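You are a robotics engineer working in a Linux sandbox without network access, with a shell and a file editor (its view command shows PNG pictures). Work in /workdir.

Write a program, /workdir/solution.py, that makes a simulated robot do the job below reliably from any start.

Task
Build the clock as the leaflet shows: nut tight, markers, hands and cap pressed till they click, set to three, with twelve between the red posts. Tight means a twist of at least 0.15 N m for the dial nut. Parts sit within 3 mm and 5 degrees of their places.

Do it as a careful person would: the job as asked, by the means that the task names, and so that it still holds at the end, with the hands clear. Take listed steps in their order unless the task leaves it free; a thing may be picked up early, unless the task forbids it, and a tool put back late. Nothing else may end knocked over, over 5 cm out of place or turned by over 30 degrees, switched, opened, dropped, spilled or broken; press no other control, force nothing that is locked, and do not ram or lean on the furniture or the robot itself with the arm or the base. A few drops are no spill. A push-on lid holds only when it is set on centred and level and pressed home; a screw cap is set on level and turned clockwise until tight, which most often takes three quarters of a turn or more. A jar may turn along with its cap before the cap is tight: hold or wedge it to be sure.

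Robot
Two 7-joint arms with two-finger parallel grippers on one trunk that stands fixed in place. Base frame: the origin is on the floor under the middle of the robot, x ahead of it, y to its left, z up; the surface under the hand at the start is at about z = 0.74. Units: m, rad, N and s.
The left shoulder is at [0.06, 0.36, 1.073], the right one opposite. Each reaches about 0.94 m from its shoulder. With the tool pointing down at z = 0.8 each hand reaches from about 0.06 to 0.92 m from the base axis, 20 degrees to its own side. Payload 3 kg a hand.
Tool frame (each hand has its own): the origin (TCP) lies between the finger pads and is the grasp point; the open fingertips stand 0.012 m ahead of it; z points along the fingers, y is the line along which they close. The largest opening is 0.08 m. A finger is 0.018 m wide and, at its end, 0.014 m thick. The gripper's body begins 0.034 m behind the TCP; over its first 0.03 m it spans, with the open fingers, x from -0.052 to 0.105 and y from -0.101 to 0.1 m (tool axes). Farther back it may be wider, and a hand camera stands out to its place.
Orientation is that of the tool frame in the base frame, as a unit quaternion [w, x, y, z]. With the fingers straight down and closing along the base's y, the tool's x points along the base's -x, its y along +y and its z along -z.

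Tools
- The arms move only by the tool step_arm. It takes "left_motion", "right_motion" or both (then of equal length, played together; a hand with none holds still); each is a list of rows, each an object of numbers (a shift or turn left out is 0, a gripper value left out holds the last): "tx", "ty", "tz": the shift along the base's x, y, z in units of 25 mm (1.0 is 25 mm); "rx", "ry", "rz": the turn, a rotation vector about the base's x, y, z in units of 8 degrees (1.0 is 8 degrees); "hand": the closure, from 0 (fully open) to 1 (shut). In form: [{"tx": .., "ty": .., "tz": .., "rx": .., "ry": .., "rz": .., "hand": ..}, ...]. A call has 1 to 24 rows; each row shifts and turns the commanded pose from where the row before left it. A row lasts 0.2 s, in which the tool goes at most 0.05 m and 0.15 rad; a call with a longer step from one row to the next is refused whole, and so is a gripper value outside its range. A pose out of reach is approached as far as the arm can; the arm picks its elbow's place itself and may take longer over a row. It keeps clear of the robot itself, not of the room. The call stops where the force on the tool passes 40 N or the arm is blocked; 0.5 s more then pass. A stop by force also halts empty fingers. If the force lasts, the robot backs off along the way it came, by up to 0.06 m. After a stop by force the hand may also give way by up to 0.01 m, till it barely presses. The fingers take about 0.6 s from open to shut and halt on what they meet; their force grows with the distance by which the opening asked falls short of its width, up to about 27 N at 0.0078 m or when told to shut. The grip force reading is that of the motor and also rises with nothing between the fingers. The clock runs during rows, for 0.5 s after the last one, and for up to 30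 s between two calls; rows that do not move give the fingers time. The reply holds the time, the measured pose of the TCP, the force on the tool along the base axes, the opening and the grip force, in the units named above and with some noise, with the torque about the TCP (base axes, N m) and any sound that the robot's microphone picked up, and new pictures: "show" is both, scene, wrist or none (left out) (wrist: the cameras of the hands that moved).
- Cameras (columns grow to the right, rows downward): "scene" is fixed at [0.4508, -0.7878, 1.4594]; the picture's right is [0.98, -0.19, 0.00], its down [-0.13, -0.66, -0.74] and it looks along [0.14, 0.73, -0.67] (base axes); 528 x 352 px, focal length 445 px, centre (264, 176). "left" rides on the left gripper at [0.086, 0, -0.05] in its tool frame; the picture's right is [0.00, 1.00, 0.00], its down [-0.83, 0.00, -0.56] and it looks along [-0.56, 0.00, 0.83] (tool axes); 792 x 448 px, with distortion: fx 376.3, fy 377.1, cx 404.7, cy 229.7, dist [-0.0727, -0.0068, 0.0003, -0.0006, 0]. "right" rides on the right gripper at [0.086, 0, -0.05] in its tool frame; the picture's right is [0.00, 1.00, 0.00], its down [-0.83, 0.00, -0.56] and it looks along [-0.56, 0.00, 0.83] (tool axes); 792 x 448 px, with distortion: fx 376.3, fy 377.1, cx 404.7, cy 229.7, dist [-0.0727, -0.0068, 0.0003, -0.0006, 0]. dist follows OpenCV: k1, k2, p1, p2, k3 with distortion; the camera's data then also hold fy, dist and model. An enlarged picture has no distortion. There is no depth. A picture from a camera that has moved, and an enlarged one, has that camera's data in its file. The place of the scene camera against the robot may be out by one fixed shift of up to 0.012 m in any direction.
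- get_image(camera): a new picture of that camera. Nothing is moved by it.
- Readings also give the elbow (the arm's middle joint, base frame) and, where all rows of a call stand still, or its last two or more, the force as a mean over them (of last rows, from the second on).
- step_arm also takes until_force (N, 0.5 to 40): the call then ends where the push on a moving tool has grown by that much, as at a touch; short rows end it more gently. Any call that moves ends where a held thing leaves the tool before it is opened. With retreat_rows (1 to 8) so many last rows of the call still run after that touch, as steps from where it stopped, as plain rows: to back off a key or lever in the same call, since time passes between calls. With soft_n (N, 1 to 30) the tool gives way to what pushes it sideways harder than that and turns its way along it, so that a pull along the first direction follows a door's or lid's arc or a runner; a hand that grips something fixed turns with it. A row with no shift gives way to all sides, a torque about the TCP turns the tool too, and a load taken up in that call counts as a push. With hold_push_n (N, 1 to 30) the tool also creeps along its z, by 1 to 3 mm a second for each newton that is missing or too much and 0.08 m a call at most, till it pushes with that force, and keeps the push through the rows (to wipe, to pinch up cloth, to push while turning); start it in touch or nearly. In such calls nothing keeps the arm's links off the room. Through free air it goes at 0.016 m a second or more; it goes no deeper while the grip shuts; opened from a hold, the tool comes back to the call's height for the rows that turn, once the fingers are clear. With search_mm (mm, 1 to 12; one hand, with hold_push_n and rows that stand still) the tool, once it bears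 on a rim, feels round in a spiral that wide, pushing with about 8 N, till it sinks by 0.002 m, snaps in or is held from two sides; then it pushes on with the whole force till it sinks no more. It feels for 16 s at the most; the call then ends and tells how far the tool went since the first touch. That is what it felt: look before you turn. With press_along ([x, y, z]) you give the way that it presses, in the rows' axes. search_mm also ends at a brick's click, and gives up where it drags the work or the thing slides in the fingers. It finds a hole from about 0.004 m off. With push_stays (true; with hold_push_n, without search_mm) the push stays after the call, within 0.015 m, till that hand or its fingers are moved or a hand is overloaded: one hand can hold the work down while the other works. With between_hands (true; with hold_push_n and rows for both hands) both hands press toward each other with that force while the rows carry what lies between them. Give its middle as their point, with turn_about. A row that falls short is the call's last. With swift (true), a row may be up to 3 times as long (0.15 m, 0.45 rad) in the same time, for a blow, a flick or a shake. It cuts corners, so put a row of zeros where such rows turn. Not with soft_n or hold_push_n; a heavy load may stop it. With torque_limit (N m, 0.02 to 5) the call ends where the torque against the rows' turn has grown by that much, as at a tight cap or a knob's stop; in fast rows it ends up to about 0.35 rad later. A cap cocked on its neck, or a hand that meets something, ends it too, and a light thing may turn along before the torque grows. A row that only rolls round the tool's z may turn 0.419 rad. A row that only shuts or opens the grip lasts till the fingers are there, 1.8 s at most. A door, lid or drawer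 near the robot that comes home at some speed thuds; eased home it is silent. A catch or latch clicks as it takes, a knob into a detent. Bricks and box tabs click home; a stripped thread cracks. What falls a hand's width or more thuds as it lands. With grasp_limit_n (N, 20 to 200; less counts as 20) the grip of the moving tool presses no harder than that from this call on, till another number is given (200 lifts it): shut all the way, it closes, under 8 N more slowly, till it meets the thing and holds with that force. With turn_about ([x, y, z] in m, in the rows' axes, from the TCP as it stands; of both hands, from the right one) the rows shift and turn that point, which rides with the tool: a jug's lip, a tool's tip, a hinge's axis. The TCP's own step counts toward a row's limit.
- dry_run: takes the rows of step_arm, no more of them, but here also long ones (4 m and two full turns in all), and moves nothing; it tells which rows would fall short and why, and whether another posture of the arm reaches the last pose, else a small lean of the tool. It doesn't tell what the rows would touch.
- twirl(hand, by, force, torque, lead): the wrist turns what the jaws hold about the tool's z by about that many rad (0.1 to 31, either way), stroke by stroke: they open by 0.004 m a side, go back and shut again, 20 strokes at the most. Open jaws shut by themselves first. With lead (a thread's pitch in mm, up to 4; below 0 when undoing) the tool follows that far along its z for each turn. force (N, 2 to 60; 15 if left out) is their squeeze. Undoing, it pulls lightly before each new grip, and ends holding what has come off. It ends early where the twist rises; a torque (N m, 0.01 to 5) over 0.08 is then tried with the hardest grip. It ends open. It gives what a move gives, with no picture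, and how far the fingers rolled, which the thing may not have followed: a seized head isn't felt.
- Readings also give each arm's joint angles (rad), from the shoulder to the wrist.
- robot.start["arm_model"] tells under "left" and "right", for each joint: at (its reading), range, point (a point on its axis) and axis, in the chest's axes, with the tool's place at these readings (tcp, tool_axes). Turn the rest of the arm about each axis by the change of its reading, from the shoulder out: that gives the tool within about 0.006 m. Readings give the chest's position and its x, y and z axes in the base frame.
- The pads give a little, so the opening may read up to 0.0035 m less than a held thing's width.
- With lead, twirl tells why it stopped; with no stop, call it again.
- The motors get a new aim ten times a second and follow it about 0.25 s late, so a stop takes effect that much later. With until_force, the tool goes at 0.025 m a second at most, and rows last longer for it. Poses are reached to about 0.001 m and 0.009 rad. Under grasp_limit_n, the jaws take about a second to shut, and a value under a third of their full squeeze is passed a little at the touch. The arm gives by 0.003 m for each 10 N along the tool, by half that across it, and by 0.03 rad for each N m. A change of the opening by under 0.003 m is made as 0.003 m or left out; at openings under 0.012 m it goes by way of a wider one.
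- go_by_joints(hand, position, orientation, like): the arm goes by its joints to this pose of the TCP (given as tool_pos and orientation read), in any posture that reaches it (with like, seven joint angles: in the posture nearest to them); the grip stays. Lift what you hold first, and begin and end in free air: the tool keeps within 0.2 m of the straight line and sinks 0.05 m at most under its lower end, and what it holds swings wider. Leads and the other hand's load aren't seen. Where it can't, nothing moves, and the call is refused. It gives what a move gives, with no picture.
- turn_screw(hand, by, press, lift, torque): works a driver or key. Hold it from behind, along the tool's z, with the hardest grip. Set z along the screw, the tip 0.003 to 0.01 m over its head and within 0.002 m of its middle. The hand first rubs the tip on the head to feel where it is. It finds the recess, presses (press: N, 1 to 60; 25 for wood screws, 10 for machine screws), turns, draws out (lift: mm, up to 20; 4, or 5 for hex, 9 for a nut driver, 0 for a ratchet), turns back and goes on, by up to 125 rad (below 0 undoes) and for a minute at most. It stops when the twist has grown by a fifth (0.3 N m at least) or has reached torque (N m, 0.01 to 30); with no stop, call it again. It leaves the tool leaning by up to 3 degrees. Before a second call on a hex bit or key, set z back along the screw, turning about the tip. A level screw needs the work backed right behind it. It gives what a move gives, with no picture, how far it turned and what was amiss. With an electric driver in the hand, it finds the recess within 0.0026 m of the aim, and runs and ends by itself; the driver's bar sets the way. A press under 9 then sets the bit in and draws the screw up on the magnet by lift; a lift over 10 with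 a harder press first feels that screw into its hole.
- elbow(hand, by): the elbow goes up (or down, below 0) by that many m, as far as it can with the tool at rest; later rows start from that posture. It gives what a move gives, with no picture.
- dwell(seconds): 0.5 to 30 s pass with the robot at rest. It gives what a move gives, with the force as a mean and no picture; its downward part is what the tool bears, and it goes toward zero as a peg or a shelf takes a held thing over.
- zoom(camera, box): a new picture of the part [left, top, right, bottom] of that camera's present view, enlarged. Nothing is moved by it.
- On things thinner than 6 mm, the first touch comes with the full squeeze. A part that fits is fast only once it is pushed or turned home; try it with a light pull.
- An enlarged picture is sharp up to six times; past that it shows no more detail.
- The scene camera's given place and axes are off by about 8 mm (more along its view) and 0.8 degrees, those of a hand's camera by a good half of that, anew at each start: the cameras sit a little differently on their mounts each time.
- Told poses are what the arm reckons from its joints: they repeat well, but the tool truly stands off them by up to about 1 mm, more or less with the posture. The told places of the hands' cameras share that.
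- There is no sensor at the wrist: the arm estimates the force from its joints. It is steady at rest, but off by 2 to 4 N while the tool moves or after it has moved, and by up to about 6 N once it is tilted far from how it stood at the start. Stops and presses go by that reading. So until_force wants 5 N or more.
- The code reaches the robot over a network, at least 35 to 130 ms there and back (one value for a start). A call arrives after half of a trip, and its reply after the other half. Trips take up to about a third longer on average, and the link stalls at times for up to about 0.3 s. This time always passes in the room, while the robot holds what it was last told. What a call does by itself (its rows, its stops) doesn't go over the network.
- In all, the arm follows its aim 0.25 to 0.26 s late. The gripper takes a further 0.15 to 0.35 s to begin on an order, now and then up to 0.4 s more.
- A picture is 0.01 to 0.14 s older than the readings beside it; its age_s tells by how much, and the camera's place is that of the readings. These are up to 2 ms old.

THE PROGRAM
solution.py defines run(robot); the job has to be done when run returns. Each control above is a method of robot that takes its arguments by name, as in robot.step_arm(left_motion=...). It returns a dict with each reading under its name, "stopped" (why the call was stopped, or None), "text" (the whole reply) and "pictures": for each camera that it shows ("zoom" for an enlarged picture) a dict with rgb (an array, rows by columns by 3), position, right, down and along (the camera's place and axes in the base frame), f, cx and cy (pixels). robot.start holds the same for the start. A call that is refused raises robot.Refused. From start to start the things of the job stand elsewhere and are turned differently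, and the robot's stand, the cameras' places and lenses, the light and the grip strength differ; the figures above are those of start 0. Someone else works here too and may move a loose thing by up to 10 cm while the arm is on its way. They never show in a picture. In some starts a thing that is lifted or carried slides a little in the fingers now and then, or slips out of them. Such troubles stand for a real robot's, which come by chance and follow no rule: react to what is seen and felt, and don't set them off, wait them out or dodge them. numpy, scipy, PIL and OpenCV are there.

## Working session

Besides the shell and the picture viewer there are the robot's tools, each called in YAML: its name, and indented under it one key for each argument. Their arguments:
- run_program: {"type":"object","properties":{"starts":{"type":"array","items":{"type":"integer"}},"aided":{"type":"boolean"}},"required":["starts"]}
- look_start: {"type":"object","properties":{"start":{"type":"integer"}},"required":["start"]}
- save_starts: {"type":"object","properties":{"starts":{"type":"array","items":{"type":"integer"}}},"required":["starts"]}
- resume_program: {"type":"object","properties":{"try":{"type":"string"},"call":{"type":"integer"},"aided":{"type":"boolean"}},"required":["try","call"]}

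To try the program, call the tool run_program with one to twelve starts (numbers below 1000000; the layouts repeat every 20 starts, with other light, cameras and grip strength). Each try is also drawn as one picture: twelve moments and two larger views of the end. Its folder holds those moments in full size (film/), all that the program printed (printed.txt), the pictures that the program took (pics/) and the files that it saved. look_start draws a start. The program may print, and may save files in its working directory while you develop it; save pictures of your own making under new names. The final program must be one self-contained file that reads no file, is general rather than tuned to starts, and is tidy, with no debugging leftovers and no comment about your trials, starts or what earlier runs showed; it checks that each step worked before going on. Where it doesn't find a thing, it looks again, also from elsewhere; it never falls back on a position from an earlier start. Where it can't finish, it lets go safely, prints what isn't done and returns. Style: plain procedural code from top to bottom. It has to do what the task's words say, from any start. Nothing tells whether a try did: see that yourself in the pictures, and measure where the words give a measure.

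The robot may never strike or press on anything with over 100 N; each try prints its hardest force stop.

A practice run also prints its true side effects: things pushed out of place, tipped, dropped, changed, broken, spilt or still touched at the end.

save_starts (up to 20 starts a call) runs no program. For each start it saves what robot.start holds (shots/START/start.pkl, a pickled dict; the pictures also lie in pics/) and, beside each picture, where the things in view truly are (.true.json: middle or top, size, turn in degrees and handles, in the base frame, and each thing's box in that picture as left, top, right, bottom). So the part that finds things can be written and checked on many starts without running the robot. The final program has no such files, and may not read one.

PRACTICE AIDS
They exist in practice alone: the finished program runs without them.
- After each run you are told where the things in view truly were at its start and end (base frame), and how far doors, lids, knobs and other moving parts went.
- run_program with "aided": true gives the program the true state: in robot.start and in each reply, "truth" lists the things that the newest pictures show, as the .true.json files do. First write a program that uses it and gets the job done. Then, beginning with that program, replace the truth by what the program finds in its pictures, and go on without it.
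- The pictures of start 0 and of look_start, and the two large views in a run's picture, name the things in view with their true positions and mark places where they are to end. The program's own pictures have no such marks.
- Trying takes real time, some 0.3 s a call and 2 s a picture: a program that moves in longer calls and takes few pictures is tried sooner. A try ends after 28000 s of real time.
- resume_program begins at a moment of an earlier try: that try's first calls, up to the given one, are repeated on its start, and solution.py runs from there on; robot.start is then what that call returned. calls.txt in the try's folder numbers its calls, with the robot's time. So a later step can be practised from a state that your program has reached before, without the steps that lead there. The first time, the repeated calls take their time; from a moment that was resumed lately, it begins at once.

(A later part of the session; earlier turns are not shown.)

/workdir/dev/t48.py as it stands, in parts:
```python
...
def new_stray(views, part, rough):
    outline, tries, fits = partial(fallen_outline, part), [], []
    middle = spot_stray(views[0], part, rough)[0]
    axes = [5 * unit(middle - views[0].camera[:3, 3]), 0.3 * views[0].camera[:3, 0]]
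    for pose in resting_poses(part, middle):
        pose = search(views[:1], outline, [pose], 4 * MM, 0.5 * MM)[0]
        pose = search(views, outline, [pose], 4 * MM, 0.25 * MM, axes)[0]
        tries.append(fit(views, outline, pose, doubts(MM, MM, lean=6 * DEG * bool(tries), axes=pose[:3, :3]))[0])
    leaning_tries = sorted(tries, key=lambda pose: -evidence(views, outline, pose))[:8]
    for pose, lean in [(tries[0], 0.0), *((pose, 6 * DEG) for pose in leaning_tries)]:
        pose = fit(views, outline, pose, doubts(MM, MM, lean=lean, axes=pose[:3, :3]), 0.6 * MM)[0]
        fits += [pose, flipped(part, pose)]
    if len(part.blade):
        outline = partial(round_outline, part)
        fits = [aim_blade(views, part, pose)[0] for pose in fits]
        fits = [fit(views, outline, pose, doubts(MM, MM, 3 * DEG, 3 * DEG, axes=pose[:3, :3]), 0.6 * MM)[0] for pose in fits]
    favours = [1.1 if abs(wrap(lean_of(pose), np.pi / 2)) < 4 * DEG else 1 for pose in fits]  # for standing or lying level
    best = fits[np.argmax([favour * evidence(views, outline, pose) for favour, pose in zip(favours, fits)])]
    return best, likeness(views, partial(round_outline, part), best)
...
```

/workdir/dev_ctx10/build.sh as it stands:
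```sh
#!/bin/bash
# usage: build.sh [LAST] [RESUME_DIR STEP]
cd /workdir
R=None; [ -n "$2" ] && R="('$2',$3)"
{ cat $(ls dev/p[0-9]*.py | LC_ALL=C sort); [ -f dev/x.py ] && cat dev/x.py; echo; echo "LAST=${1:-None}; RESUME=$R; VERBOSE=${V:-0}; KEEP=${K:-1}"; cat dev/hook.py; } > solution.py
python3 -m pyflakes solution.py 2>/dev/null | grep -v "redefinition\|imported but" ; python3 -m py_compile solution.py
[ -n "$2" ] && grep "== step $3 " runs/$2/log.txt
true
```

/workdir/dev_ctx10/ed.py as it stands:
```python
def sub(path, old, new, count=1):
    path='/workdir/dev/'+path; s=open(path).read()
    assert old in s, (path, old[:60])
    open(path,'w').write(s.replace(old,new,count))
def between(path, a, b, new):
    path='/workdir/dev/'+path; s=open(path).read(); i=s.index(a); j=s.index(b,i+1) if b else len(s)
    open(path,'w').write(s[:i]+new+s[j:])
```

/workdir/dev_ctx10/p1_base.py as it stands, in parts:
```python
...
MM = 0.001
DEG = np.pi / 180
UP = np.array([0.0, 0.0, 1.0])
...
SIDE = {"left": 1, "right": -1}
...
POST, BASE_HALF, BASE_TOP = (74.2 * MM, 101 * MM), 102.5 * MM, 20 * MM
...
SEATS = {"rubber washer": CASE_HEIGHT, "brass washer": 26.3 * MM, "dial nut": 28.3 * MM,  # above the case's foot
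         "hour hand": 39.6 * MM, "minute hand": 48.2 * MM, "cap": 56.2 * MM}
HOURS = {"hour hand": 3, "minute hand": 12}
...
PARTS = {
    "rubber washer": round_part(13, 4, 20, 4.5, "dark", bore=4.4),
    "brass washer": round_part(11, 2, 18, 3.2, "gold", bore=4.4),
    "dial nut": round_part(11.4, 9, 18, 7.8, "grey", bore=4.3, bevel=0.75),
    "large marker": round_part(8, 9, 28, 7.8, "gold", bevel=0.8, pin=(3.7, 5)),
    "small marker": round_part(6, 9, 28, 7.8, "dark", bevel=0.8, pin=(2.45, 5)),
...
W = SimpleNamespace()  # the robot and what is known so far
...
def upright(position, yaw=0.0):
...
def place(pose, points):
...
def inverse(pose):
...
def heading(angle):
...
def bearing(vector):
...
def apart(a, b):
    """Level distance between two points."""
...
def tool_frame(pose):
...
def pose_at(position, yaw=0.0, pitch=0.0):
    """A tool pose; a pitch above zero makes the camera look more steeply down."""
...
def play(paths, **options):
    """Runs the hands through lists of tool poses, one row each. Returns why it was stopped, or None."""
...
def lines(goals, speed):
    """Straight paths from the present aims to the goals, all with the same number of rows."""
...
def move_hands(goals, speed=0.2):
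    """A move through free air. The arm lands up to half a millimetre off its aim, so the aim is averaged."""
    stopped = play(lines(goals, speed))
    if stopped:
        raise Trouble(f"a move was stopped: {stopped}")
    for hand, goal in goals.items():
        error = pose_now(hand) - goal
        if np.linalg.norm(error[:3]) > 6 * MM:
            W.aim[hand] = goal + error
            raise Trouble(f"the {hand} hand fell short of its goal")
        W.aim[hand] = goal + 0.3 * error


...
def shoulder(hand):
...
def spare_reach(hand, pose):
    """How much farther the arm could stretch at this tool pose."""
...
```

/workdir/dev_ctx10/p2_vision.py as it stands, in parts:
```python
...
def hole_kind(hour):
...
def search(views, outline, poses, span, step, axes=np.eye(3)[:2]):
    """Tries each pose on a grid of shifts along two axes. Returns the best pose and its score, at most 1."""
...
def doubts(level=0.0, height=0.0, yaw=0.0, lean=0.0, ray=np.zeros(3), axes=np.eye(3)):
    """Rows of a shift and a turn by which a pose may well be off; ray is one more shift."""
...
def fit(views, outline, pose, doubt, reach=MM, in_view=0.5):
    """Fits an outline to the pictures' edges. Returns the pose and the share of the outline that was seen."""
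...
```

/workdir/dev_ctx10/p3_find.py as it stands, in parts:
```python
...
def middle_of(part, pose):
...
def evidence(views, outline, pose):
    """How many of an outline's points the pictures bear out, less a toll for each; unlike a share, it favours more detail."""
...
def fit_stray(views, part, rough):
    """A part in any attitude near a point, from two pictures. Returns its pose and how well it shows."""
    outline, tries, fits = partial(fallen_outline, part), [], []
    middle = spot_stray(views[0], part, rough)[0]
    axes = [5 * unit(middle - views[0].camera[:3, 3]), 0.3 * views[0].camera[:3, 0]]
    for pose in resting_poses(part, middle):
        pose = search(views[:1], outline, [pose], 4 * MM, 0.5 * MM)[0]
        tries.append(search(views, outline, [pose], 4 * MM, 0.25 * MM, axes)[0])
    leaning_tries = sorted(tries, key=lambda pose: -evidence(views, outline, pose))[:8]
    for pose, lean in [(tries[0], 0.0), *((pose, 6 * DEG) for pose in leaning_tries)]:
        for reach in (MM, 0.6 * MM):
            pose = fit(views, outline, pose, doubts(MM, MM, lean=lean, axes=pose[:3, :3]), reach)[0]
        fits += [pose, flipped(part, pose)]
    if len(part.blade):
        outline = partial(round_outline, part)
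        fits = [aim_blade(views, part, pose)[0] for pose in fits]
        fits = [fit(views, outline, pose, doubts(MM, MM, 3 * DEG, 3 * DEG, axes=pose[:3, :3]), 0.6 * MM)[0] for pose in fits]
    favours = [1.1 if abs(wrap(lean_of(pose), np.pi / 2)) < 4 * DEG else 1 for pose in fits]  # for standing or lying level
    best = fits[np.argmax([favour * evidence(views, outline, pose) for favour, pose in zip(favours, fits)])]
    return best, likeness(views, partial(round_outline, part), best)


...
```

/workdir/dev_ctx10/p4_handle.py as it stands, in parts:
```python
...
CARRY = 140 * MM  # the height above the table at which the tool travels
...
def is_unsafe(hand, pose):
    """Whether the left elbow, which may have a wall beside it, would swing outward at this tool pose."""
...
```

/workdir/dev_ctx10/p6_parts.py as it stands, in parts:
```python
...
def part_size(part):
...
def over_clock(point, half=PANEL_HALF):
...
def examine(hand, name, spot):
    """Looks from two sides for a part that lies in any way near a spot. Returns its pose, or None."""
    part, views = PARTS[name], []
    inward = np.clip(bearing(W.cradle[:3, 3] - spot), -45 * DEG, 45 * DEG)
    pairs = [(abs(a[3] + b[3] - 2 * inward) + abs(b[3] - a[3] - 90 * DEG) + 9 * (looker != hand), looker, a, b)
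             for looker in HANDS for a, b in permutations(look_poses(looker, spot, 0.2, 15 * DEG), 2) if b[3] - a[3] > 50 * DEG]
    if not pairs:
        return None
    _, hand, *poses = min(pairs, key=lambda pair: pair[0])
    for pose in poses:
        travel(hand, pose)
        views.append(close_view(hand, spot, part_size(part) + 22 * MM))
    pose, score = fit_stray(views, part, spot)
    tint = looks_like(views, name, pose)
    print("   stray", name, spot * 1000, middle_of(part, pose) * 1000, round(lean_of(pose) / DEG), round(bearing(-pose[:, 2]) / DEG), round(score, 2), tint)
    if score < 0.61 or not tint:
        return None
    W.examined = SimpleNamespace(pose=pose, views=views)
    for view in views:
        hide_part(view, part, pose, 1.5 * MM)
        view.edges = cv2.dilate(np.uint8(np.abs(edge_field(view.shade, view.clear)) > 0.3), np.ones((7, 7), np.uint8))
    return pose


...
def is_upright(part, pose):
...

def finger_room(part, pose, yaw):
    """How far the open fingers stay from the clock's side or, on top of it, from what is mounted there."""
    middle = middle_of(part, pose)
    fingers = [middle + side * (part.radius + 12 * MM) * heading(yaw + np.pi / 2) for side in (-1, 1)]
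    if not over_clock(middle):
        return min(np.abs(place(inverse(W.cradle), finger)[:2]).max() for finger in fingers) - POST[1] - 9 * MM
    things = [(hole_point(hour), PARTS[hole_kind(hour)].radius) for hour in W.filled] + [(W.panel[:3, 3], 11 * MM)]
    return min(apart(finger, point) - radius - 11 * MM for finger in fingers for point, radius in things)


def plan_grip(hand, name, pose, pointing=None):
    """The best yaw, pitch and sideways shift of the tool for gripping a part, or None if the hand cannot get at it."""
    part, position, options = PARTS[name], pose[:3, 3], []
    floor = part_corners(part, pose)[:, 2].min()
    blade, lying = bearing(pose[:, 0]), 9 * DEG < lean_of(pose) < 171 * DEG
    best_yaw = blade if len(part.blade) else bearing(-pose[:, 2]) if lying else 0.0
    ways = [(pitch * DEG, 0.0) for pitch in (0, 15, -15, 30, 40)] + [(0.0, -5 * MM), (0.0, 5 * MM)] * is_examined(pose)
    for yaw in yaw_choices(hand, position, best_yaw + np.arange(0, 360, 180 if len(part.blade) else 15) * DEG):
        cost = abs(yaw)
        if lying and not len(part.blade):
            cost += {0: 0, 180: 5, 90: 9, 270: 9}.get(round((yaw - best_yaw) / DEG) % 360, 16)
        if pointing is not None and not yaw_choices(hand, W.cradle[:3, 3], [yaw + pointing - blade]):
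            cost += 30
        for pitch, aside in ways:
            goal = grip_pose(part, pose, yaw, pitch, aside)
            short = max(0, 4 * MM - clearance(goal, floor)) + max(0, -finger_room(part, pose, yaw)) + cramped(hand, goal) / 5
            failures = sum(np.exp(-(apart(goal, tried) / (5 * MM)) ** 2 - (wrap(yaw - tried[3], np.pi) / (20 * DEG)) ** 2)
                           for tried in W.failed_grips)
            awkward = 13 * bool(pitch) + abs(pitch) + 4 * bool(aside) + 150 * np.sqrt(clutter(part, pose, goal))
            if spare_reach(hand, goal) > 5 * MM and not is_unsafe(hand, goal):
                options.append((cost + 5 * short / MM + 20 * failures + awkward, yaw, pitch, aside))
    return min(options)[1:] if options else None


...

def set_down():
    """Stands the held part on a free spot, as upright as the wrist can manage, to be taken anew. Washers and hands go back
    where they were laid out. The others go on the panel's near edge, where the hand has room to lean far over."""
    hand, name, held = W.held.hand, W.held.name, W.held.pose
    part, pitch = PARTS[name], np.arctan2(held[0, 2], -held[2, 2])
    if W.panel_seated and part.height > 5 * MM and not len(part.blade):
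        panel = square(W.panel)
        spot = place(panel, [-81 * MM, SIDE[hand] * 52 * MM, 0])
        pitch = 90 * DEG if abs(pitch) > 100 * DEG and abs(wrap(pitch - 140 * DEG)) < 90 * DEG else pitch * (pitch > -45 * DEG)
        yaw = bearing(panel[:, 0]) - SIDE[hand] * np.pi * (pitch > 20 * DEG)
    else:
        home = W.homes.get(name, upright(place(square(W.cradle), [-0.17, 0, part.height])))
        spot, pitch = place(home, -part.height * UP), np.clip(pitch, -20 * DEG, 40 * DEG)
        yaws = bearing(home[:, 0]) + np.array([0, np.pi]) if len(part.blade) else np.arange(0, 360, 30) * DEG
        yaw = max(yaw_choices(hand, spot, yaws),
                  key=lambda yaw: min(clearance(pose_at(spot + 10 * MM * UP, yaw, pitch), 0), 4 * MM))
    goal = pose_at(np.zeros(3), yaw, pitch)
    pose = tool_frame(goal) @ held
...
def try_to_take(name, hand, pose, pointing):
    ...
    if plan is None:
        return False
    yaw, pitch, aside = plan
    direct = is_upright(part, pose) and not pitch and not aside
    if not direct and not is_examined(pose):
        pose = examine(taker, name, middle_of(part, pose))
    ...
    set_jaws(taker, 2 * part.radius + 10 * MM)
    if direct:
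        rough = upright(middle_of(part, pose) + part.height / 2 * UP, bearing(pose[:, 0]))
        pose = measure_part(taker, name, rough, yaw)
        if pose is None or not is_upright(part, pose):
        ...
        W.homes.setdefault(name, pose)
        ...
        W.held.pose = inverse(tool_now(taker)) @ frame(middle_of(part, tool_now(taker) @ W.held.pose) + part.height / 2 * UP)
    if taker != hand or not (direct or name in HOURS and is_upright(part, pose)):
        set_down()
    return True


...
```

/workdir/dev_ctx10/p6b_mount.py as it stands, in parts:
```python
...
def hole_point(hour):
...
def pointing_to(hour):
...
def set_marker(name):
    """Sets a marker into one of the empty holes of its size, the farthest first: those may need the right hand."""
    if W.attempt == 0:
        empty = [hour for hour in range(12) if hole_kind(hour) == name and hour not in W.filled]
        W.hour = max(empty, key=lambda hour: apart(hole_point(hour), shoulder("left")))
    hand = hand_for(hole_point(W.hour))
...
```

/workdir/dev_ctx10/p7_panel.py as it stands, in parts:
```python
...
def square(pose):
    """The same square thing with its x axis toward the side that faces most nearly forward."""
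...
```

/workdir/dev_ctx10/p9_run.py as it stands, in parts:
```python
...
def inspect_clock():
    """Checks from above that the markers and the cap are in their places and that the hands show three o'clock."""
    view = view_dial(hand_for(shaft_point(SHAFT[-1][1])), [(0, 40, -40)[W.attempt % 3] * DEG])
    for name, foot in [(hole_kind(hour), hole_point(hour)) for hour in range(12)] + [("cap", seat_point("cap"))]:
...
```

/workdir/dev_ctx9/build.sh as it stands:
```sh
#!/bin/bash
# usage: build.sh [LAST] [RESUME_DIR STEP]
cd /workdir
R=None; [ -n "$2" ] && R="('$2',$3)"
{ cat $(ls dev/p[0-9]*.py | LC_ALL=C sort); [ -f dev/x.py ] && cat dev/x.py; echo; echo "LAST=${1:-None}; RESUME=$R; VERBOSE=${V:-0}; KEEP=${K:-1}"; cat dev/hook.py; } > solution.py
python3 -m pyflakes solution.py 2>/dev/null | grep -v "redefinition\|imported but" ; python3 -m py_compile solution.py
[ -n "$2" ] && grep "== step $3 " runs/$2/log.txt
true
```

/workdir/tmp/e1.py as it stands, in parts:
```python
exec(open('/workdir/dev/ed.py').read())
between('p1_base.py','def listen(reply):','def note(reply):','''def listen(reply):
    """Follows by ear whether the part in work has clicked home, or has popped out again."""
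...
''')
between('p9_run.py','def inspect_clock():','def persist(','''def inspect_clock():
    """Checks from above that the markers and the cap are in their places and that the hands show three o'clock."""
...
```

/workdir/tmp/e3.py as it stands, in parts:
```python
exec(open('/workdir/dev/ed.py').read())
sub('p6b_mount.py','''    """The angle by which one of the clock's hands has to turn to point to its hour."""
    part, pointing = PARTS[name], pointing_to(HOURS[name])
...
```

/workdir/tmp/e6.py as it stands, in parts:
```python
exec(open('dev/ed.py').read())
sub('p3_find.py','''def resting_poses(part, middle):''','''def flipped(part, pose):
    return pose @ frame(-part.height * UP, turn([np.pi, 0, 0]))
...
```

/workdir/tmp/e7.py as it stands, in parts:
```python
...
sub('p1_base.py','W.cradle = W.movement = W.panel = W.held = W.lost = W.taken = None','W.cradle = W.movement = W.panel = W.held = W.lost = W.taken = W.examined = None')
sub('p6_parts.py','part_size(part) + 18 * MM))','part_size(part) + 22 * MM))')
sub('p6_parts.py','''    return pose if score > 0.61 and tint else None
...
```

```bash
cd /workdir && cat > /tmp/e.py <<'E'
exec(open('/workdir/dev/ed.py').read())
between('p3_find.py','        tries.append(search(views, outline, [pose], 4 * MM, 0.25 * MM, axes)[0])','        fits += [pose, flipped',
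'''        pose = search(views, outline, [pose], 4 * MM, 0.25 * MM, axes)[0]
        tries.append(fit(views, outline, pose, doubts(MM, MM, lean=6 * DEG * bool(tries), axes=pose[:3, :3]))[0])
    leaning_tries = sorted(tries, key=lambda pose: -evidence(views, outline, pose))[:8]
    for pose, lean in [(tries[0], 0.0), *((pose, 6 * DEG) for pose in leaning_tries)]:
        pose = fit(views, outline, pose, doubts(MM, MM, lean=lean, axes=pose[:3, :3]), 0.6 * MM)[0]
''')
sub('p6_parts.py','score < 0.61 or','score < 0.57 or')
between('p6_parts.py','def finger_room','def plan_grip','''def finger_room(name, pose, goal):
    """How far the open fingers stay from the clock's side or, on top of it, from what is mounted there."""
    part = PARTS[name]
    fingers = place(tool_frame(goal), [(x * MM, side * (part.radius + y * MM), z * MM) for side in (-1, 1)
                                       for x in range(-9, 10, 3) for y in (0, 6, 12, 19) for z in (3, 12)])
    if not over_clock(middle_of(part, pose)):
        return np.abs(place(inverse(W.cradle), fingers)[:, :2]).max(1).min() - BASE_HALF
    things = [(hole_point(hour), PARTS[hole_kind(hour)].radius) for hour in W.filled] + [(W.panel[:3, 3], 11 * MM)]
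    things += [(W.panel[:3, 3] + along * heading(pointing_to(hour)), 5 * MM) for kind, hour in HOURS.items()
               if SEATS[kind] < SEATS.get(name, 0) for along in np.linspace(15 * MM, part_size(PARTS[kind]) - 4 * MM, 8)]
    return min(np.hypot(*(fingers - point)[:, :2].T).min() - radius for point, radius in things) - MM


''')
sub('p6_parts.py','max(0, -finger_room(part, pose, yaw))','max(0, -finger_room(name, pose, goal))')
sub('p6_parts.py','''            if spare_reach(hand, goal) > 5 * MM and not is_unsafe(hand, goal):
''','''            above = pose_at(np.r_[goal[:2], W.table + CARRY], yaw)
            if min(spare_reach(hand, goal), spare_reach(hand, above)) > 5 * MM and not is_unsafe(hand, goal):
''')
sub('p6_parts.py','''def set_down():''','''def spare_spot(hand):
    """A place on the panel's near edge, beside the holes, where a hand may stand a part for a moment."""
    return place(square(W.panel), [-81 * MM, SIDE[hand] * 52 * MM, 0])


def set_down():''')
sub('p6_parts.py','''        panel = square(W.panel)
        spot = place(panel, [-81 * MM, SIDE[hand] * 52 * MM, 0])
''','''        spot = spare_spot(hand)
''')
sub('p6_parts.py','yaw = bearing(panel[:, 0]) - SIDE','yaw = bearing(square(W.panel)[:, 0]) - SIDE')
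sub('p6b_mount.py','the farthest first: those may need the right hand."""','those beside the left hand\'s spare spot last."""')
sub('p6b_mount.py','apart(hole_point(hour), shoulder("left")))','apart(hole_point(hour), spare_spot("left")))')
sub('p9_run.py','[(0, 40, -40)[W.attempt % 3] * DEG])','(np.array([0, 20, -20]) + (0, 40, -40)[W.attempt % 3]) * DEG)')
sub('p1_base.py','''    """A move through free air. The arm lands up to half a millimetre off its aim, so the aim is averaged."""
    stopped = play(lines(goals, speed))
''','''    """A move through free air, gentle with a part in hand. The arm lands a little off its aim, so the aim is averaged."""
    stopped = play(lines(goals, speed if W.held is None else min(speed, 0.1)))
''')
E
python3 /tmp/e.py; grep -n "spare_reach(hand, above)" dev/p6_parts.py; cat dev/p5_movement.py dev/p7_panel.py
```

```text
208:            if min(spare_reach(hand, goal), spare_reach(hand, above)) > 5 * MM and not is_unsafe(hand, goal):


# ---------------------------------------------------------------- the movement

def hide_held(view):
    """Masks what the hand may hold. Returns the picture."""
    if W.held is not None and W.held.hand == view.hand:
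        pose = view.tool @ W.held.pose
        if W.held.name == "movement":
            hide(view, place(pose, [(x * MM, y * MM, z) for x in (-32, 50) for y in (-32, 32) for z in (0, CASE_HEIGHT)]))
        else:
            hide_part(view, PARTS[W.held.name], pose, 3 * MM)
    return view


def cradle_view(hand, pose):
    return hide_held(close_view(hand, place(pose, [(x, y, SEAT) for x in (-0.1, 0.1) for y in (-0.1, 0.1)]), 20 * MM))


def cradle_guesses(hand):
    """Yields where the cradle was, then what a wide look from there shows, then what looks from elsewhere show."""
    if W.cradle is not None:
        yield W.cradle
        W.views = [wide_view(hand)]
    for view in look_around(hand):
        rough = find_cradle(hide_held(view))
        if rough is not None:
            yield rough


def measure_cradle(hand):
    """Takes a close look at the cradle, and looks around for it if it is not where it was. What it bears moves with it."""
    for rough in cradle_guesses(hand):
        travel(hand, roomy(hand, viewpoint(hand, rough[:3, 3] + 30 * MM * UP, 0.27, 0.0, 15 * DEG)))
        poses = turned(upright(np.r_[rough[:2, 3], W.table], bearing(rough[:, 0])), np.arange(-4, 5) * DEG)
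        pose, seen = fit_cradle(cradle_view(hand, rough), poses, 8 * MM, 0.3 * MM)
        print("   cradle", pose[:3, 3] * 1000, round(bearing(pose[:, 0]) / DEG, 1), round(seen, 2))
        if seen > 0.5:
            W.cradle = pose
            W.movement = pose @ frame(POCKET_FLOOR * UP)
            W.panel = pose @ frame((SEAT + PANEL_THICKNESS) * UP)
            return
    raise Trouble("the cradle was not found")


def measure_movement(hand, rough):
    """The movement's pose from two sides, or None."""
    views = []
    for yaw in (-45, 45):
        poses = [viewpoint(hand, rough[:3, 3] + 20 * MM * UP, 0.2, yaw * DEG, pitch * DEG) for pitch in (5, 12, 19, 26)]
        travel(hand, min(poses, key=partial(cramped, hand)))
        views.append(close_view(hand, rough[:3, 3] + 20 * MM * UP, 60 * MM))
    pose, seen = fit_movement(views, rough)
    print("   movement", pose[:3, 3] * 1000, turn_vector(pose[:3, :3]) / DEG, round(seen, 2))
    return pose if seen > 0.65 else None


def take_movement(hand, pose):
    """Grips the movement by its bush; the jaws close along its lean, which sets it upright."""
    lean, yaw = lean_of(pose), bearing(pose[:, 0])
    yaws = bearing(pose[:, 2]) + np.array([-90, 90]) * DEG if lean > 4 * DEG else np.arange(0, 360, 15) * DEG
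    change, tips = bearing(W.cradle[:, 0]) - yaw, CASE_HEIGHT + 6 * MM + 18 * MM * np.tan(lean)
    position = place(pose, [0, 0, tips + 4 * MM]) + (FINGERTIP - 4 * MM) * UP
    options = [(max(abs(first), abs(second)) + 5 * abs(pitch) + cramped(hand, pose_at(position, first, pitch)) / MM, first, pitch)
               for first in yaw_choices(hand, position, yaws) for pitch in np.array([0, 6, -6, 12, -12, 18]) * DEG
               for second in yaw_choices(hand, W.cradle[:3, 3], [first + change])]
    if not options:
        raise Trouble("the wrist cannot turn the movement to the notch")
    goal = pose_at(position, *min(options)[1:])
    set_jaws(hand, 26 * MM)
    travel(hand, raised(goal, 45 * MM))
    view = close_view(hand, pose[:3, 3] + 20 * MM * UP, 50 * MM)
    again, seen = fit([view], movement_outline, pose, doubts(2 * MM, MM, 2 * DEG, 2 * DEG), 3 * MM)
    print("   movement again", (again - pose)[:3, 3] * 1000, round(seen, 2))
    if seen < 0.5 or apart(again[:3, 3], pose[:3, 3]) > 4 * MM:
        raise Trouble("the movement is not where it was")
    if touch_down(hand, goal[2], step=3 * MM) or pose_now(hand)[2] > goal[2] + 3 * MM or not grip(hand, 2 * SHAFT[0][0]):
        raise Trouble("the movement could not be gripped")
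    hold(hand, "movement", upright(goal[:3] - (tips + FINGERTIP) * UP, yaw))
    move(hand, raised(goal, 30 * MM), 0.05)
    rise(hand)


def measure_held_movement():
    """Measures again how the movement sits in the jaws. Their opening tells if it has slid to a thinner step of its shaft."""
    hand = W.held.hand
    passed = max([CASE_HEIGHT] + [top for radius, top in SHAFT if opening(hand) < 2 * radius - 2.5 * MM])
    held = W.held.pose = frame([0, 0, max(0.0, passed + 4 * MM + FINGERTIP - W.held.pose[2, 3])]) @ W.held.pose
    view = close_view(hand, place(tool_now(hand) @ held, [0, 0, 20 * MM]), 50 * MM)
    poses = turned(view.tool @ held, np.arange(-12, 13, 3) * DEG)
    pose = search([view], movement_outline, poses, 10 * MM, MM, view.tool[:3, [0, 2]].T)[0]
    pose, seen = fit([view], movement_outline, pose, doubts(2 * MM, 3 * MM, 5 * DEG, 4 * DEG), 2 * MM)
    print("   held movement", (inverse(view.tool @ held) @ pose)[:3, 3] * 1000, turn_vector((inverse(view.tool @ held) @ pose)[:3, :3]) / DEG, round(seen, 2))
    if seen > 0.5:
        W.held.pose = inverse(view.tool) @ pose


def tool_for(goal):
    """The tool pose that brings the held thing to this pose."""
    hand = W.held.hand
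    pose = tool_pose(goal @ inverse(W.held.pose), 0.0)
    choices = yaw_choices(hand, pose[:3], [pose[3]])
    pose[3] = min(choices, key=lambda yaw: abs(yaw - W.aim[hand][3])) if choices else pose[3]
    return pose


def locate_movement(hand):
    for view in look_around(hand):
        for rough in find_movements(view):
            pose = measure_movement(hand, rough)
            if pose is not None:
                return pose
    raise Trouble("the movement was not found")


def in_pocket(pose):
    off = inverse(W.movement) @ pose
    return np.linalg.norm(off[:3, 3]) < 2.5 * MM and np.linalg.norm(turn_vector(off[:3, :3])) < 4 * DEG


def lower_movement():
    """Lays the held movement into the cradle's pocket, with its hanger in the notch on the red side."""
    hand = W.held.hand
    measure_held_movement()
    travel(hand, raised(tool_for(W.movement), 40 * MM))
    view = cradle_view(hand, W.cradle)
    pose = search([view], cradle_outline, [W.cradle], 4 * MM, MM)[0]
    pose, seen = fit([view], cradle_outline, pose, doubts(MM, yaw=DEG), 1.5 * MM, 0.25)
    print("   cradle again", (pose - W.cradle)[:3, 3] * 1000, round(seen, 2))
    if seen < 0.55 or apart(pose[:3, 3], W.cradle[:3, 3]) > 2 * MM:
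        raise Trouble("the cradle is not where it was")
    measure_held_movement()
    goal = tool_for(W.movement)
    move(hand, raised(goal, 9 * MM), 0.1)
    touch_down(hand, goal[2] - 4 * MM)
    print("   movement down", (pose_now(hand) - goal)[:3] * 1000)
    let_go()


def seat_movement():
    hand = "right"
    if W.cradle is None:
        measure_cradle(hand)
    pose = locate_movement(hand) if W.held is None else None
    for _ in range(3):
        if W.held is None:
            if in_pocket(pose):
                W.lost = None
                return
            take_movement(hand, pose)
        lower_movement()
        pose = measure_movement(hand, W.movement)
        if pose is None:
            raise Trouble("the movement is not in the cradle")
    raise Trouble("the movement does not sit in its pocket")


# ---------------------------------------------------------------- the panel
# It is too wide for one pair of jaws and too low to be pinched by its faces, so it is carried between the
# shut left fingers and the two open right fingers, which lean so that their tips reach under its edges.

def square(pose):
    """The same square thing with its x axis toward the side that faces most nearly forward."""
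    yaw = bearing(pose[:, 0])
    return pose @ upright((0, 0, 0), wrap(yaw, np.pi / 2) - yaw)


def measure_panel(hand, rough):
    travel(hand, viewpoint(hand, rough[:3, 3], 0.24, 0.0, 15 * DEG))
    view = close_view(hand, place(rough, hole_places()), 35 * MM)
    pose = search([view], panel_outline, turned(rough, np.arange(-8, 9) * DEG), 16 * MM, MM)[0]
    pose = fit([view], panel_outline, pose, doubts(4 * MM, 8 * MM, 3 * DEG, 4 * DEG), 4 * MM)[0]
    pose, seen = fit([view], panel_outline, pose, doubts(2 * MM, MM, 2 * DEG, 0.5 * DEG))
    print("   panel", pose[:3, 3] * 1000, turn_vector(pose[:3, :3]) / DEG, round(seen, 2))
    return pose if seen > 0.6 else None


def locate_panel():
    for view in look_around("right"):
        rough = find_panel(view, W.table + PANEL_ON_BLOCK)
        panel = None if rough is None else measure_panel("right", rough)
        if panel is not None:
            return square(panel)
    raise Trouble("the panel was not found")


def panel_grips(panel):
    """For each hand, the tool pose at which its fingers just touch the panel's lower edge."""
    grips = {}
    for hand, x in (("left", -38 * MM), ("right", -12 * MM)):
        edge = place(panel, [x, SIDE[hand] * PANEL_HALF, -PANEL_THICKNESS])
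        if hand == "left":
            pose = pose_at(edge, azimuth(hand, edge) - 170 * DEG, 22 * DEG)
            touch = [8.5 * MM, 12 * MM, 9 * MM]
        else:
            pose = pose_at(edge, bearing(panel[:, 0]) + 90 * DEG, -10 * DEG)
            touch = [-9 * MM, 0, 7 * MM]
        pose[:3] -= tool_frame(pose)[:3, :3] @ touch
        grips[hand] = pose
    return grips


def push_panel(panel, distance):
    """Slides the panel on its block toward the left arm, with the right fingers astride its far corner. Returns its new pose."""
    hand, way = "right", unit(panel[:3, :3] @ np.array([-1, 1, 0]))
    corner = place(panel, [PANEL_HALF, -PANEL_HALF, -0.8 * PANEL_THICKNESS])
    touch = pose_at(corner + (FULL_OPENING / 2 - 9 * MM) * way + FINGERTIP * UP, bearing(-way))
    set_jaws(hand, FULL_OPENING)
    travel(hand, shifted(touch, 14 * MM * UP - 8 * MM * way))
    if not touch_down(hand, touch[2], 8, 2 * MM):
        play(lines({hand: shifted(touch, distance * way)}, 0.02), until_force=12)
        move(hand, shifted(W.aim[hand], -4 * MM * way), 0.02)
    lift(hand, 40 * MM)
    moved = measure_panel(hand, frame(distance * way) @ panel)
    return locate_panel() if moved is None else square(moved)


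def press_panel(panel):
    """Presses on the panel with the right fingertips to both sides of the shaft."""
    hand, pose = "right", pose_at(panel[:3, 3] + FINGERTIP * UP)
    set_jaws(hand, 40 * MM)
    travel(hand, raised(pose, 8 * MM))
    touch_down(hand, pose[2] - 12 * MM, 8)
    push(hand, 10)
    lift(hand, 50 * MM)


def fit_carried(view, guess):
    """Fits the panel, which may tip on the bush, near a guess. About a third of it is in view; returns how much was seen too."""
    best, best_seen, doubt = guess, 0.0, doubts(2 * MM, 3 * MM, 2 * DEG, 2 * DEG)
    for lean in [np.zeros(3), *(angle * DEG * axis for angle in (3, 6) for axis in heading(np.arange(8) * np.pi / 4))]:
        poses = [frame(up * MM * UP) @ tipped(pose, lean, (0, 0, 0))
                 for up in range(-8, 7, 2) for pose in turned(guess, np.arange(-4, 5, 2) * DEG)]
        pose = fit([view], panel_outline, search([view], panel_outline, poses, 8 * MM, 0.8 * MM)[0], doubt, 2.5 * MM)[0]
        pose, seen = fit([view], panel_outline, pose, doubt, 1.2 * MM, 0.25)
        if seen > best_seen:
            best, best_seen = pose, seen
        if seen > 0.85:
            break
    return best, best_seen


def panel_in_hands(guess):
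    """The pose of the panel between the hands, as the left camera sees it."""
    pose, seen = fit_carried(close_view("left", place(guess, hole_places()), 20 * MM), guess)
    print("   carried", pose[:3, 3] * 1000, (pose - guess)[:3, 3] * 1000, turn_vector(pose[:3, :3]) / DEG, round(seen, 2))
    if seen < 0.6:
        raise Trouble("the panel is not between the hands")
    return pose


def carry(panel, goal, speed):
    """Moves both hands as one, so that the panel goes from one pose to another. Returns where it then is."""
    change = np.r_[goal[:3, 3] - panel[:3, 3], turn_vector(goal[:3, :3] @ panel[:3, :3].T)]
    steps = int(np.ceil(max(1, (np.linalg.norm(change[:3]) + 0.15 * np.linalg.norm(change[3:])) / (0.2 * speed))))
    moves = [frame(panel[:3, 3] + share * change[:3], turn(share * change[3:]) @ panel[:3, :3]) @ inverse(panel)
             for share in np.arange(1, steps + 1) / steps]
    stopped = play({hand: [tool_pose(step @ tool_frame(W.aim[hand]), W.aim[hand][3]) for step in moves] for hand in HANDS})
    if stopped:
        raise Trouble(f"carrying the panel was stopped: {stopped}")
    return panel_in_hands(goal)


def across():
    """The level direction from the left hand to the right one."""
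    return unit(np.r_[(W.aim["right"] - W.aim["left"])[:2], 0])


def close_hands(by, speed):
    play(lines({hand: shifted(W.aim[hand], SIDE[hand] * by * across()) for hand in HANDS}, speed))


def clasp_panel(panel):
    """Brings a hand to either side of the panel and presses them together."""
    grips, gap = panel_grips(panel), 7 * MM
    print("   spare", [(round(spare_reach(h, grips[h]), 3), round(spare_roll(h, grips[h]) / DEG)) for h in HANDS])
    inward = unit(np.r_[(grips["right"] - grips["left"])[:2], 0])
    wide = {hand: shifted(grips[hand], -SIDE[hand] * gap * inward) for hand in HANDS}
    set_jaws("left", 0)
    set_jaws("right", FULL_OPENING)
    travel("right", raised(wide["right"], 0.1))
    cross("left", shifted(wide["left"], [-0.08, 0.12, 0.1]))
    move("left", raised(wide["left"], 0.1))
    move_hands({hand: raised(wide[hand], 20 * MM) for hand in HANDS}, 0.1)
    moved = apart(panel_in_hands(panel)[:3, 3], panel[:3, 3]) > 5 * MM
    if moved or any(touch_down(hand, wide[hand][2], 8, 2 * MM) for hand in HANDS):
        raise Trouble("the hands do not come down beside the panel")
    rest()
    free = {hand: reading(hand, "contact_force") for hand in HANDS}
    close_hands(gap, 0.02)
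    for _ in range(16):
        rest()
        squeeze = [-SIDE[hand] * (reading(hand, "contact_force") - free[hand]) @ inward for hand in HANDS]
        if np.mean(squeeze) > 15:
            print("   squeeze", np.array(squeeze))
            return
        close_hands(0.8 * MM, 0.02)
    raise Trouble("the hands do not close on the panel")


def cradle_stayed(panel):
    """Whether the left camera, past the carried panel, sees the cradle where it was."""
    view = cradle_view("left", W.cradle)
    hide(view, place(panel, [(x, y, z) for x in (-0.093, 0.093) for y in (-0.093, 0.093) for z in (0, -PANEL_THICKNESS)]))
    cradle, cradle_score = search([view], cradle_outline, [W.cradle], 8 * MM, MM)
    movement, movement_score = search([view], movement_outline, [W.movement], 8 * MM, MM)
    print("   stayed", (cradle - W.cradle)[:3, 3] * 1000, round(cradle_score, 2), (movement - W.movement)[:3, 3] * 1000, round(movement_score, 2))
    return any(score > 0.25 and apart(pose[:3, 3], former[:3, 3]) < 3.5 * MM
               for score, pose, former in ((cradle_score, cradle, W.cradle), (movement_score, movement, W.movement)))


def carry_panel(panel):
    """Lifts the clasped panel over the shaft and lowers it down the bush, trying a little to each side if it bears on it.
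    If the cradle has been moved meanwhile, the panel goes back onto its block."""
    def over(height, aside=np.zeros(3)):
        return upright(shaft_point(height + PANEL_THICKNESS) + aside, bearing(square(W.cradle)[:, 0]))

    home, high, bush = panel_in_hands(panel), over(SHAFT[-1][1] + 15 * MM), SHAFT[0][1]
    lifted = frame((high[2, 3] - home[2, 3]) * UP) @ home
    panel = carry(home, lifted, 0.03)
    panel = carry(panel, frame(0.17 * unit((lifted - high)[:3, 3])) @ high, 0.06)
    if not cradle_stayed(panel):
        carry(carry(panel, lifted, 0.06), frame(-2 * MM * UP) @ home, 0.02)
        raise Trouble("the cradle is not where it was")
    W.panel_carried = True
    panel = carry(panel, high, 0.06)
    panel = carry(panel, over(SHAFT[-1][1] + 3 * MM), 0.015)
    for aside in [np.zeros(3), *(0.8 * MM * heading(np.arange(6) * np.pi / 3))]:
        clear, entered = over(bush + 2 * MM, aside), over(bush - 3 * MM, aside)
        panel = carry(carry(panel, clear, 0.015), entered, 0.015)
        if panel[2, 3] < entered[2, 3] + 1.5 * MM:
            carry(carry(panel, over(27 * MM), 0.015), over(22 * MM), 0.015)
            return
        panel = carry(entered, clear, 0.015)


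def seat_panel():
    views = []
    for yaw in (-45, 45):
        travel("left", viewpoint("left", shaft_point(40 * MM), 0.17, yaw * DEG, 0.0))
        views.append(close_view("left", shaft_point(40 * MM), 30 * MM))
    measure_shaft(views, partial(shaft_outline, above=27 * MM))
    panel = locate_panel()
    if apart(panel[:3, 3], W.movement[:3, 3]) > 12 * MM:
        for _ in range(2):
            distance = min(16 * MM - spare_reach("left", panel_grips(panel)["left"]), 48 * MM - W.pushed)
            if distance > 6 * MM:
                moved = push_panel(panel, distance)
                W.pushed, panel = W.pushed + apart(moved[:3, 3], panel[:3, 3]), moved
        try:
            clasp_panel(panel)
            carry_panel(panel)
        finally:
            close_hands(-10 * MM, 0.01)
            W.aim = {hand: pose_now(hand) for hand in HANDS}
            move_hands({hand: raised(W.aim[hand], max(0.0, W.table + 0.17 - W.aim[hand][2])) for hand in HANDS}, 0.1)
        W.views.clear()
        panel = measure_panel("right", W.panel)
    for _ in range(4):
        if panel is None:
            break
        flat = abs(panel[2, 3] - W.panel[2, 3]) < 1.5 * MM and lean_of(panel) < 1.2 * DEG
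        if flat and apart(panel[:3, 3], W.cradle[:3, 3]) < 3 * MM:
            W.panel_seated = True
            return
        press_panel(panel)
        panel = measure_panel("right", W.panel)
    raise Trouble("the panel does not lie in the cradle")
```

```bash
cd /workdir && cat > /tmp/e.py <<'E'
exec(open('/workdir/dev/ed.py').read())
sub('p6_parts.py','''    if direct:
        rough = upright(middle_of(part, pose) + part.height / 2 * UP, bearing(pose[:, 0]))
        pose = measure_part''','''    if is_upright(part, pose):
        pose = rough = upright(middle_of(part, pose) + part.height / 2 * UP, bearing(pose[:, 0]))
    if direct:
        pose = measure_part''')
sub('p6_parts.py','''    if taker != hand or not (direct or name in HOURS and is_upright(part, pose)):
''','''    ready = is_upright(part, pose) and (name in HOURS or not pitch) and not (aside and name == "dial nut")
    if taker != hand or not ready:
''')
E
python3 /tmp/e.py; sed -n '/^def try_to_take/,/^def fetch/p' dev/p6_parts.py; dev/build.sh; grep -h "Trouble" runs/05[1-6]*/log.txt | sed 's/[0-9]\+//g' | sort | uniq -c | sort -rn | cut -c1-150
```

```text
def try_to_take(name, hand, pose, pointing):
    """Takes a sighted part. If it lies badly or out of this hand's reach, it is set down in a better way instead.
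    Returns whether it was there."""
    part = PARTS[name]
    taker = hand if plan_grip(hand, name, pose, pointing) else other(hand)
    plan = plan_grip(taker, name, pose, pointing)
    if plan is None:
        return False
    yaw, pitch, aside = plan
    direct = is_upright(part, pose) and not pitch and not aside
    if not direct and not is_examined(pose):
        pose = examine(taker, name, middle_of(part, pose))
        return pose is not None and try_to_take(name, hand, pose, pointing)
    set_jaws(taker, 2 * part.radius + 10 * MM)
    if is_upright(part, pose):
        pose = rough = upright(middle_of(part, pose) + part.height / 2 * UP, bearing(pose[:, 0]))
    if direct:
        pose = measure_part(taker, name, rough, yaw)
        if pose is None or not is_upright(part, pose):
            return pose is not None and try_to_take(name, hand, pose, pointing)
        yaw += wrap(bearing(pose[:, 0]) - bearing(rough[:, 0]))
    if is_upright(part, pose) and not over_clock(pose[:3, 3], POST[1]):
        W.homes.setdefault(name, pose)
    goal = grip_pose(part, pose, yaw, pitch, aside)
    if direct:
        travel(taker, raised(goal, part.grip + 5 * MM))
    else:
        print("   plan", taker, round(yaw / DEG), round(pitch / DEG), aside * 1000, round(clutter(part, pose, goal), 3))
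        above = np.r_[goal[:2], W.table + CARRY]
        travel(taker, roomy(taker, pose_at(above, yaw)))
        move(taker, pose_at(above, yaw, pitch))
        touch_down(taker, goal[2] + 25 * MM, step=4 * MM)
    W.taken = pose if direct else None
    for view in W.views:
        hide_part(view, part, pose, 4 * MM)
    take_part(taker, name, pose, goal)
    if abs(W.held.pose[1, 2]) > 0.2 and not len(part.blade):
        W.held.pose = inverse(tool_now(taker)) @ frame(middle_of(part, tool_now(taker) @ W.held.pose) + part.height / 2 * UP)
    ready = is_upright(part, pose) and (name in HOURS or not pitch) and not (aside and name == "dial nut")
    if taker != hand or not ready:
        set_down()
    return True


def fetch(name, hand, pointing=None):
     12 Trouble with the small marker : the small marker was not found
      8 Trouble with the movement: the cradle was not found
      5 Trouble with the panel: the cradle was not found
      4 Trouble with the small marker : the small marker slipped out of the fingers
      3 Trouble with the small marker : a move was stopped: stopped in row  (left hand): the force on the tool passed its limit at  N (the readings ar
      3 Trouble with the movement: the movement could not be gripped
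      2 Trouble with the movement: the cradle is not where it was
      1 Trouble with the small marker : the small marker could not be gripped
      1 Trouble with the small marker : the right hand fell short of its goal
      1 Trouble with the panel: the panel is not between the hands
      1 Trouble with the last look at the clock: the left hand fell short of its goal
      1 Trouble with the large marker : a move was stopped: stopped in row  (left hand): the arm was blocked (forearm on something outside); the comma
      1 Trouble with the dial nut: the dial nut does not come tight
```

```bash
cd /workdir && dev/build.sh 19 056_start149 18; cat dev/build.sh
```

```text
== step 18 small marker 8 call 731 real 891 elbow y 0.31
#!/bin/bash
# usage: build.sh [LAST] [RESUME_DIR STEP]
cd /workdir
R=None; [ -n "$2" ] && R="('$2',$3)"
{ cat $(ls dev/p[0-9]*.py | LC_ALL=C sort); [ -f dev/x.py ] && cat dev/x.py; echo; echo "LAST=${1:-None}; RESUME=$R; VERBOSE=${V:-0}; KEEP=${K:-1}"; cat dev/hook.py; } > solution.py
python3 -m pyflakes solution.py 2>/dev/null | grep -v "redefinition\|imported but" ; python3 -m py_compile solution.py
[ -n "$2" ] && grep "== step $3 " runs/$2/log.txt
true
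```

resume_program:
  try: "056_start149"
  call: 731

```text
start 149: the program ran to its end; ended at 1281 s after 115 calls; force stops 1, the hardest at 40 N; side effects: none; picture: runs/057_start149/film.png
truly, at the start (base frame, m): clock cradle middle [0.652, -0.119, 0.772], turned 98.0 degrees; clock movement middle [0.535, -0.345, 0.779], turned -95.0 degrees; rubber washer middle [0.671, 0.208, 0.758], turned -93.0 degrees; poured panel middle [0.688, -0.42, 0.792], turned -95.0 degrees; brass washer middle [0.668, 0.154, 0.757], turned -93.0 degrees; dial nut middle [0.666, 0.099, 0.753], turned -93.0 degrees; large marker middle [0.516, 0.215, 0.761], turned -93.0 degrees; small marker middle [0.56, 0.213, 0.761], turned -93.0 degrees; small marker middle [0.558, 0.167, 0.761], turned -93.0 degrees; large marker middle [0.514, 0.169, 0.761], turned -93.0 degrees; small marker middle [0.555, 0.121, 0.761], turned -93.0 degrees; small marker middle [0.553, 0.075, 0.761], turned -93.0 degrees; large marker middle [0.512, 0.123, 0.761], turned -93.0 degrees; small marker middle [0.604, 0.211, 0.761], turned -93.0 degrees; small marker middle [0.602, 0.165, 0.761], turned -93.0 degrees; large marker middle [0.509, 0.077, 0.761], turned -93.0 degrees
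truly, at the end (base frame, m): clock cradle middle [0.652, -0.118, 0.772], turned 98.0 degrees; clock movement middle [0.642, -0.12, 0.804], turned 97.0 degrees; rubber washer middle [0.652, -0.119, 0.792], turned -93.0 degrees; poured panel middle [0.652, -0.119, 0.797], turned -82.0 degrees; brass washer middle [0.652, -0.119, 0.801], turned -93.0 degrees; dial nut middle [0.652, -0.119, 0.807], turned -117.0 degrees; large marker middle [0.642, -0.046, 0.802], turned -93.0 degrees; small marker middle [0.584, -0.091, 0.802], turned -93.0 degrees; small marker middle [0.607, -0.061, 0.802], turned -176.0 degrees; large marker middle [0.579, -0.129, 0.802], turned -93.0 degrees; small marker middle [0.709, -0.074, 0.802], turned -92.0 degrees; small marker middle [0.594, -0.164, 0.802], turned -142.0 degrees; large marker middle [0.724, -0.109, 0.802], turned -94.0 degrees; small marker middle [0.719, -0.146, 0.802], turned -93.0 degrees; small marker middle [0.624, -0.186, 0.802], turned -93.0 degrees; large marker middle [0.662, -0.191, 0.802], turned -93.0 degrees
```

```bash
cd /workdir && grep -v "^  #" runs/057_start149/log.txt | cut -c1-170; grep "limit\|thud\|leant" runs/057_start149/log.txt | cut -c1-260; dev/build.sh
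```

```text
== step 18 small marker 8 call 731 real 0 elbow y 0.00
   part small marker [578.99  74.93 766.56] 0.86 True
   part small marker [577.87  75.84 769.13] 0.89 True
   stray small marker [578.83  75.27 763.48] [578.22  75.45 764.05] 180 90 0.8 True
   plan left -45 0 0.0 0.008
   grip [-0.03  0.02 13.35] -45 False
   set down 90 [0.29 0.14 6.31]
   stray small marker [565.4  -77.7  804.49] [565.29 -78.19 804.77] 92 -172 0.75 True
   plan left -172 0 5.0 0.0
   grip [ 4.05 -0.    8.18] -172 False
   set down 92 [-0.11  0.23  2.88]
   stray small marker [564.15 -78.14 804.77] [563.29 -78.32 809.41] 1 -48 0.93 True
   part small marker [564.07 -78.27 813.02] 0.94 True
   part small marker [564.33 -78.28 813.3 ] 0.93 True
   grip [-0.43  0.    4.57] 0 False
   dial [-0.25 -0.02  0.11] 0.97
   held -0.3 [-0.61  0.26  4.58] 0.0 0.9
   hole 10 [-0.17  0.04  0.04] 0.83
   down [ 0.55 -0.36  0.25]
   pushed False
   dial [-0.05  0.1   0.26] 0.89
   sits [ 0.23 -0.28  0.33] 0.95 0.95
   top press [ 0.94 -0.28  0.29] True
== step 19 end call 846
```

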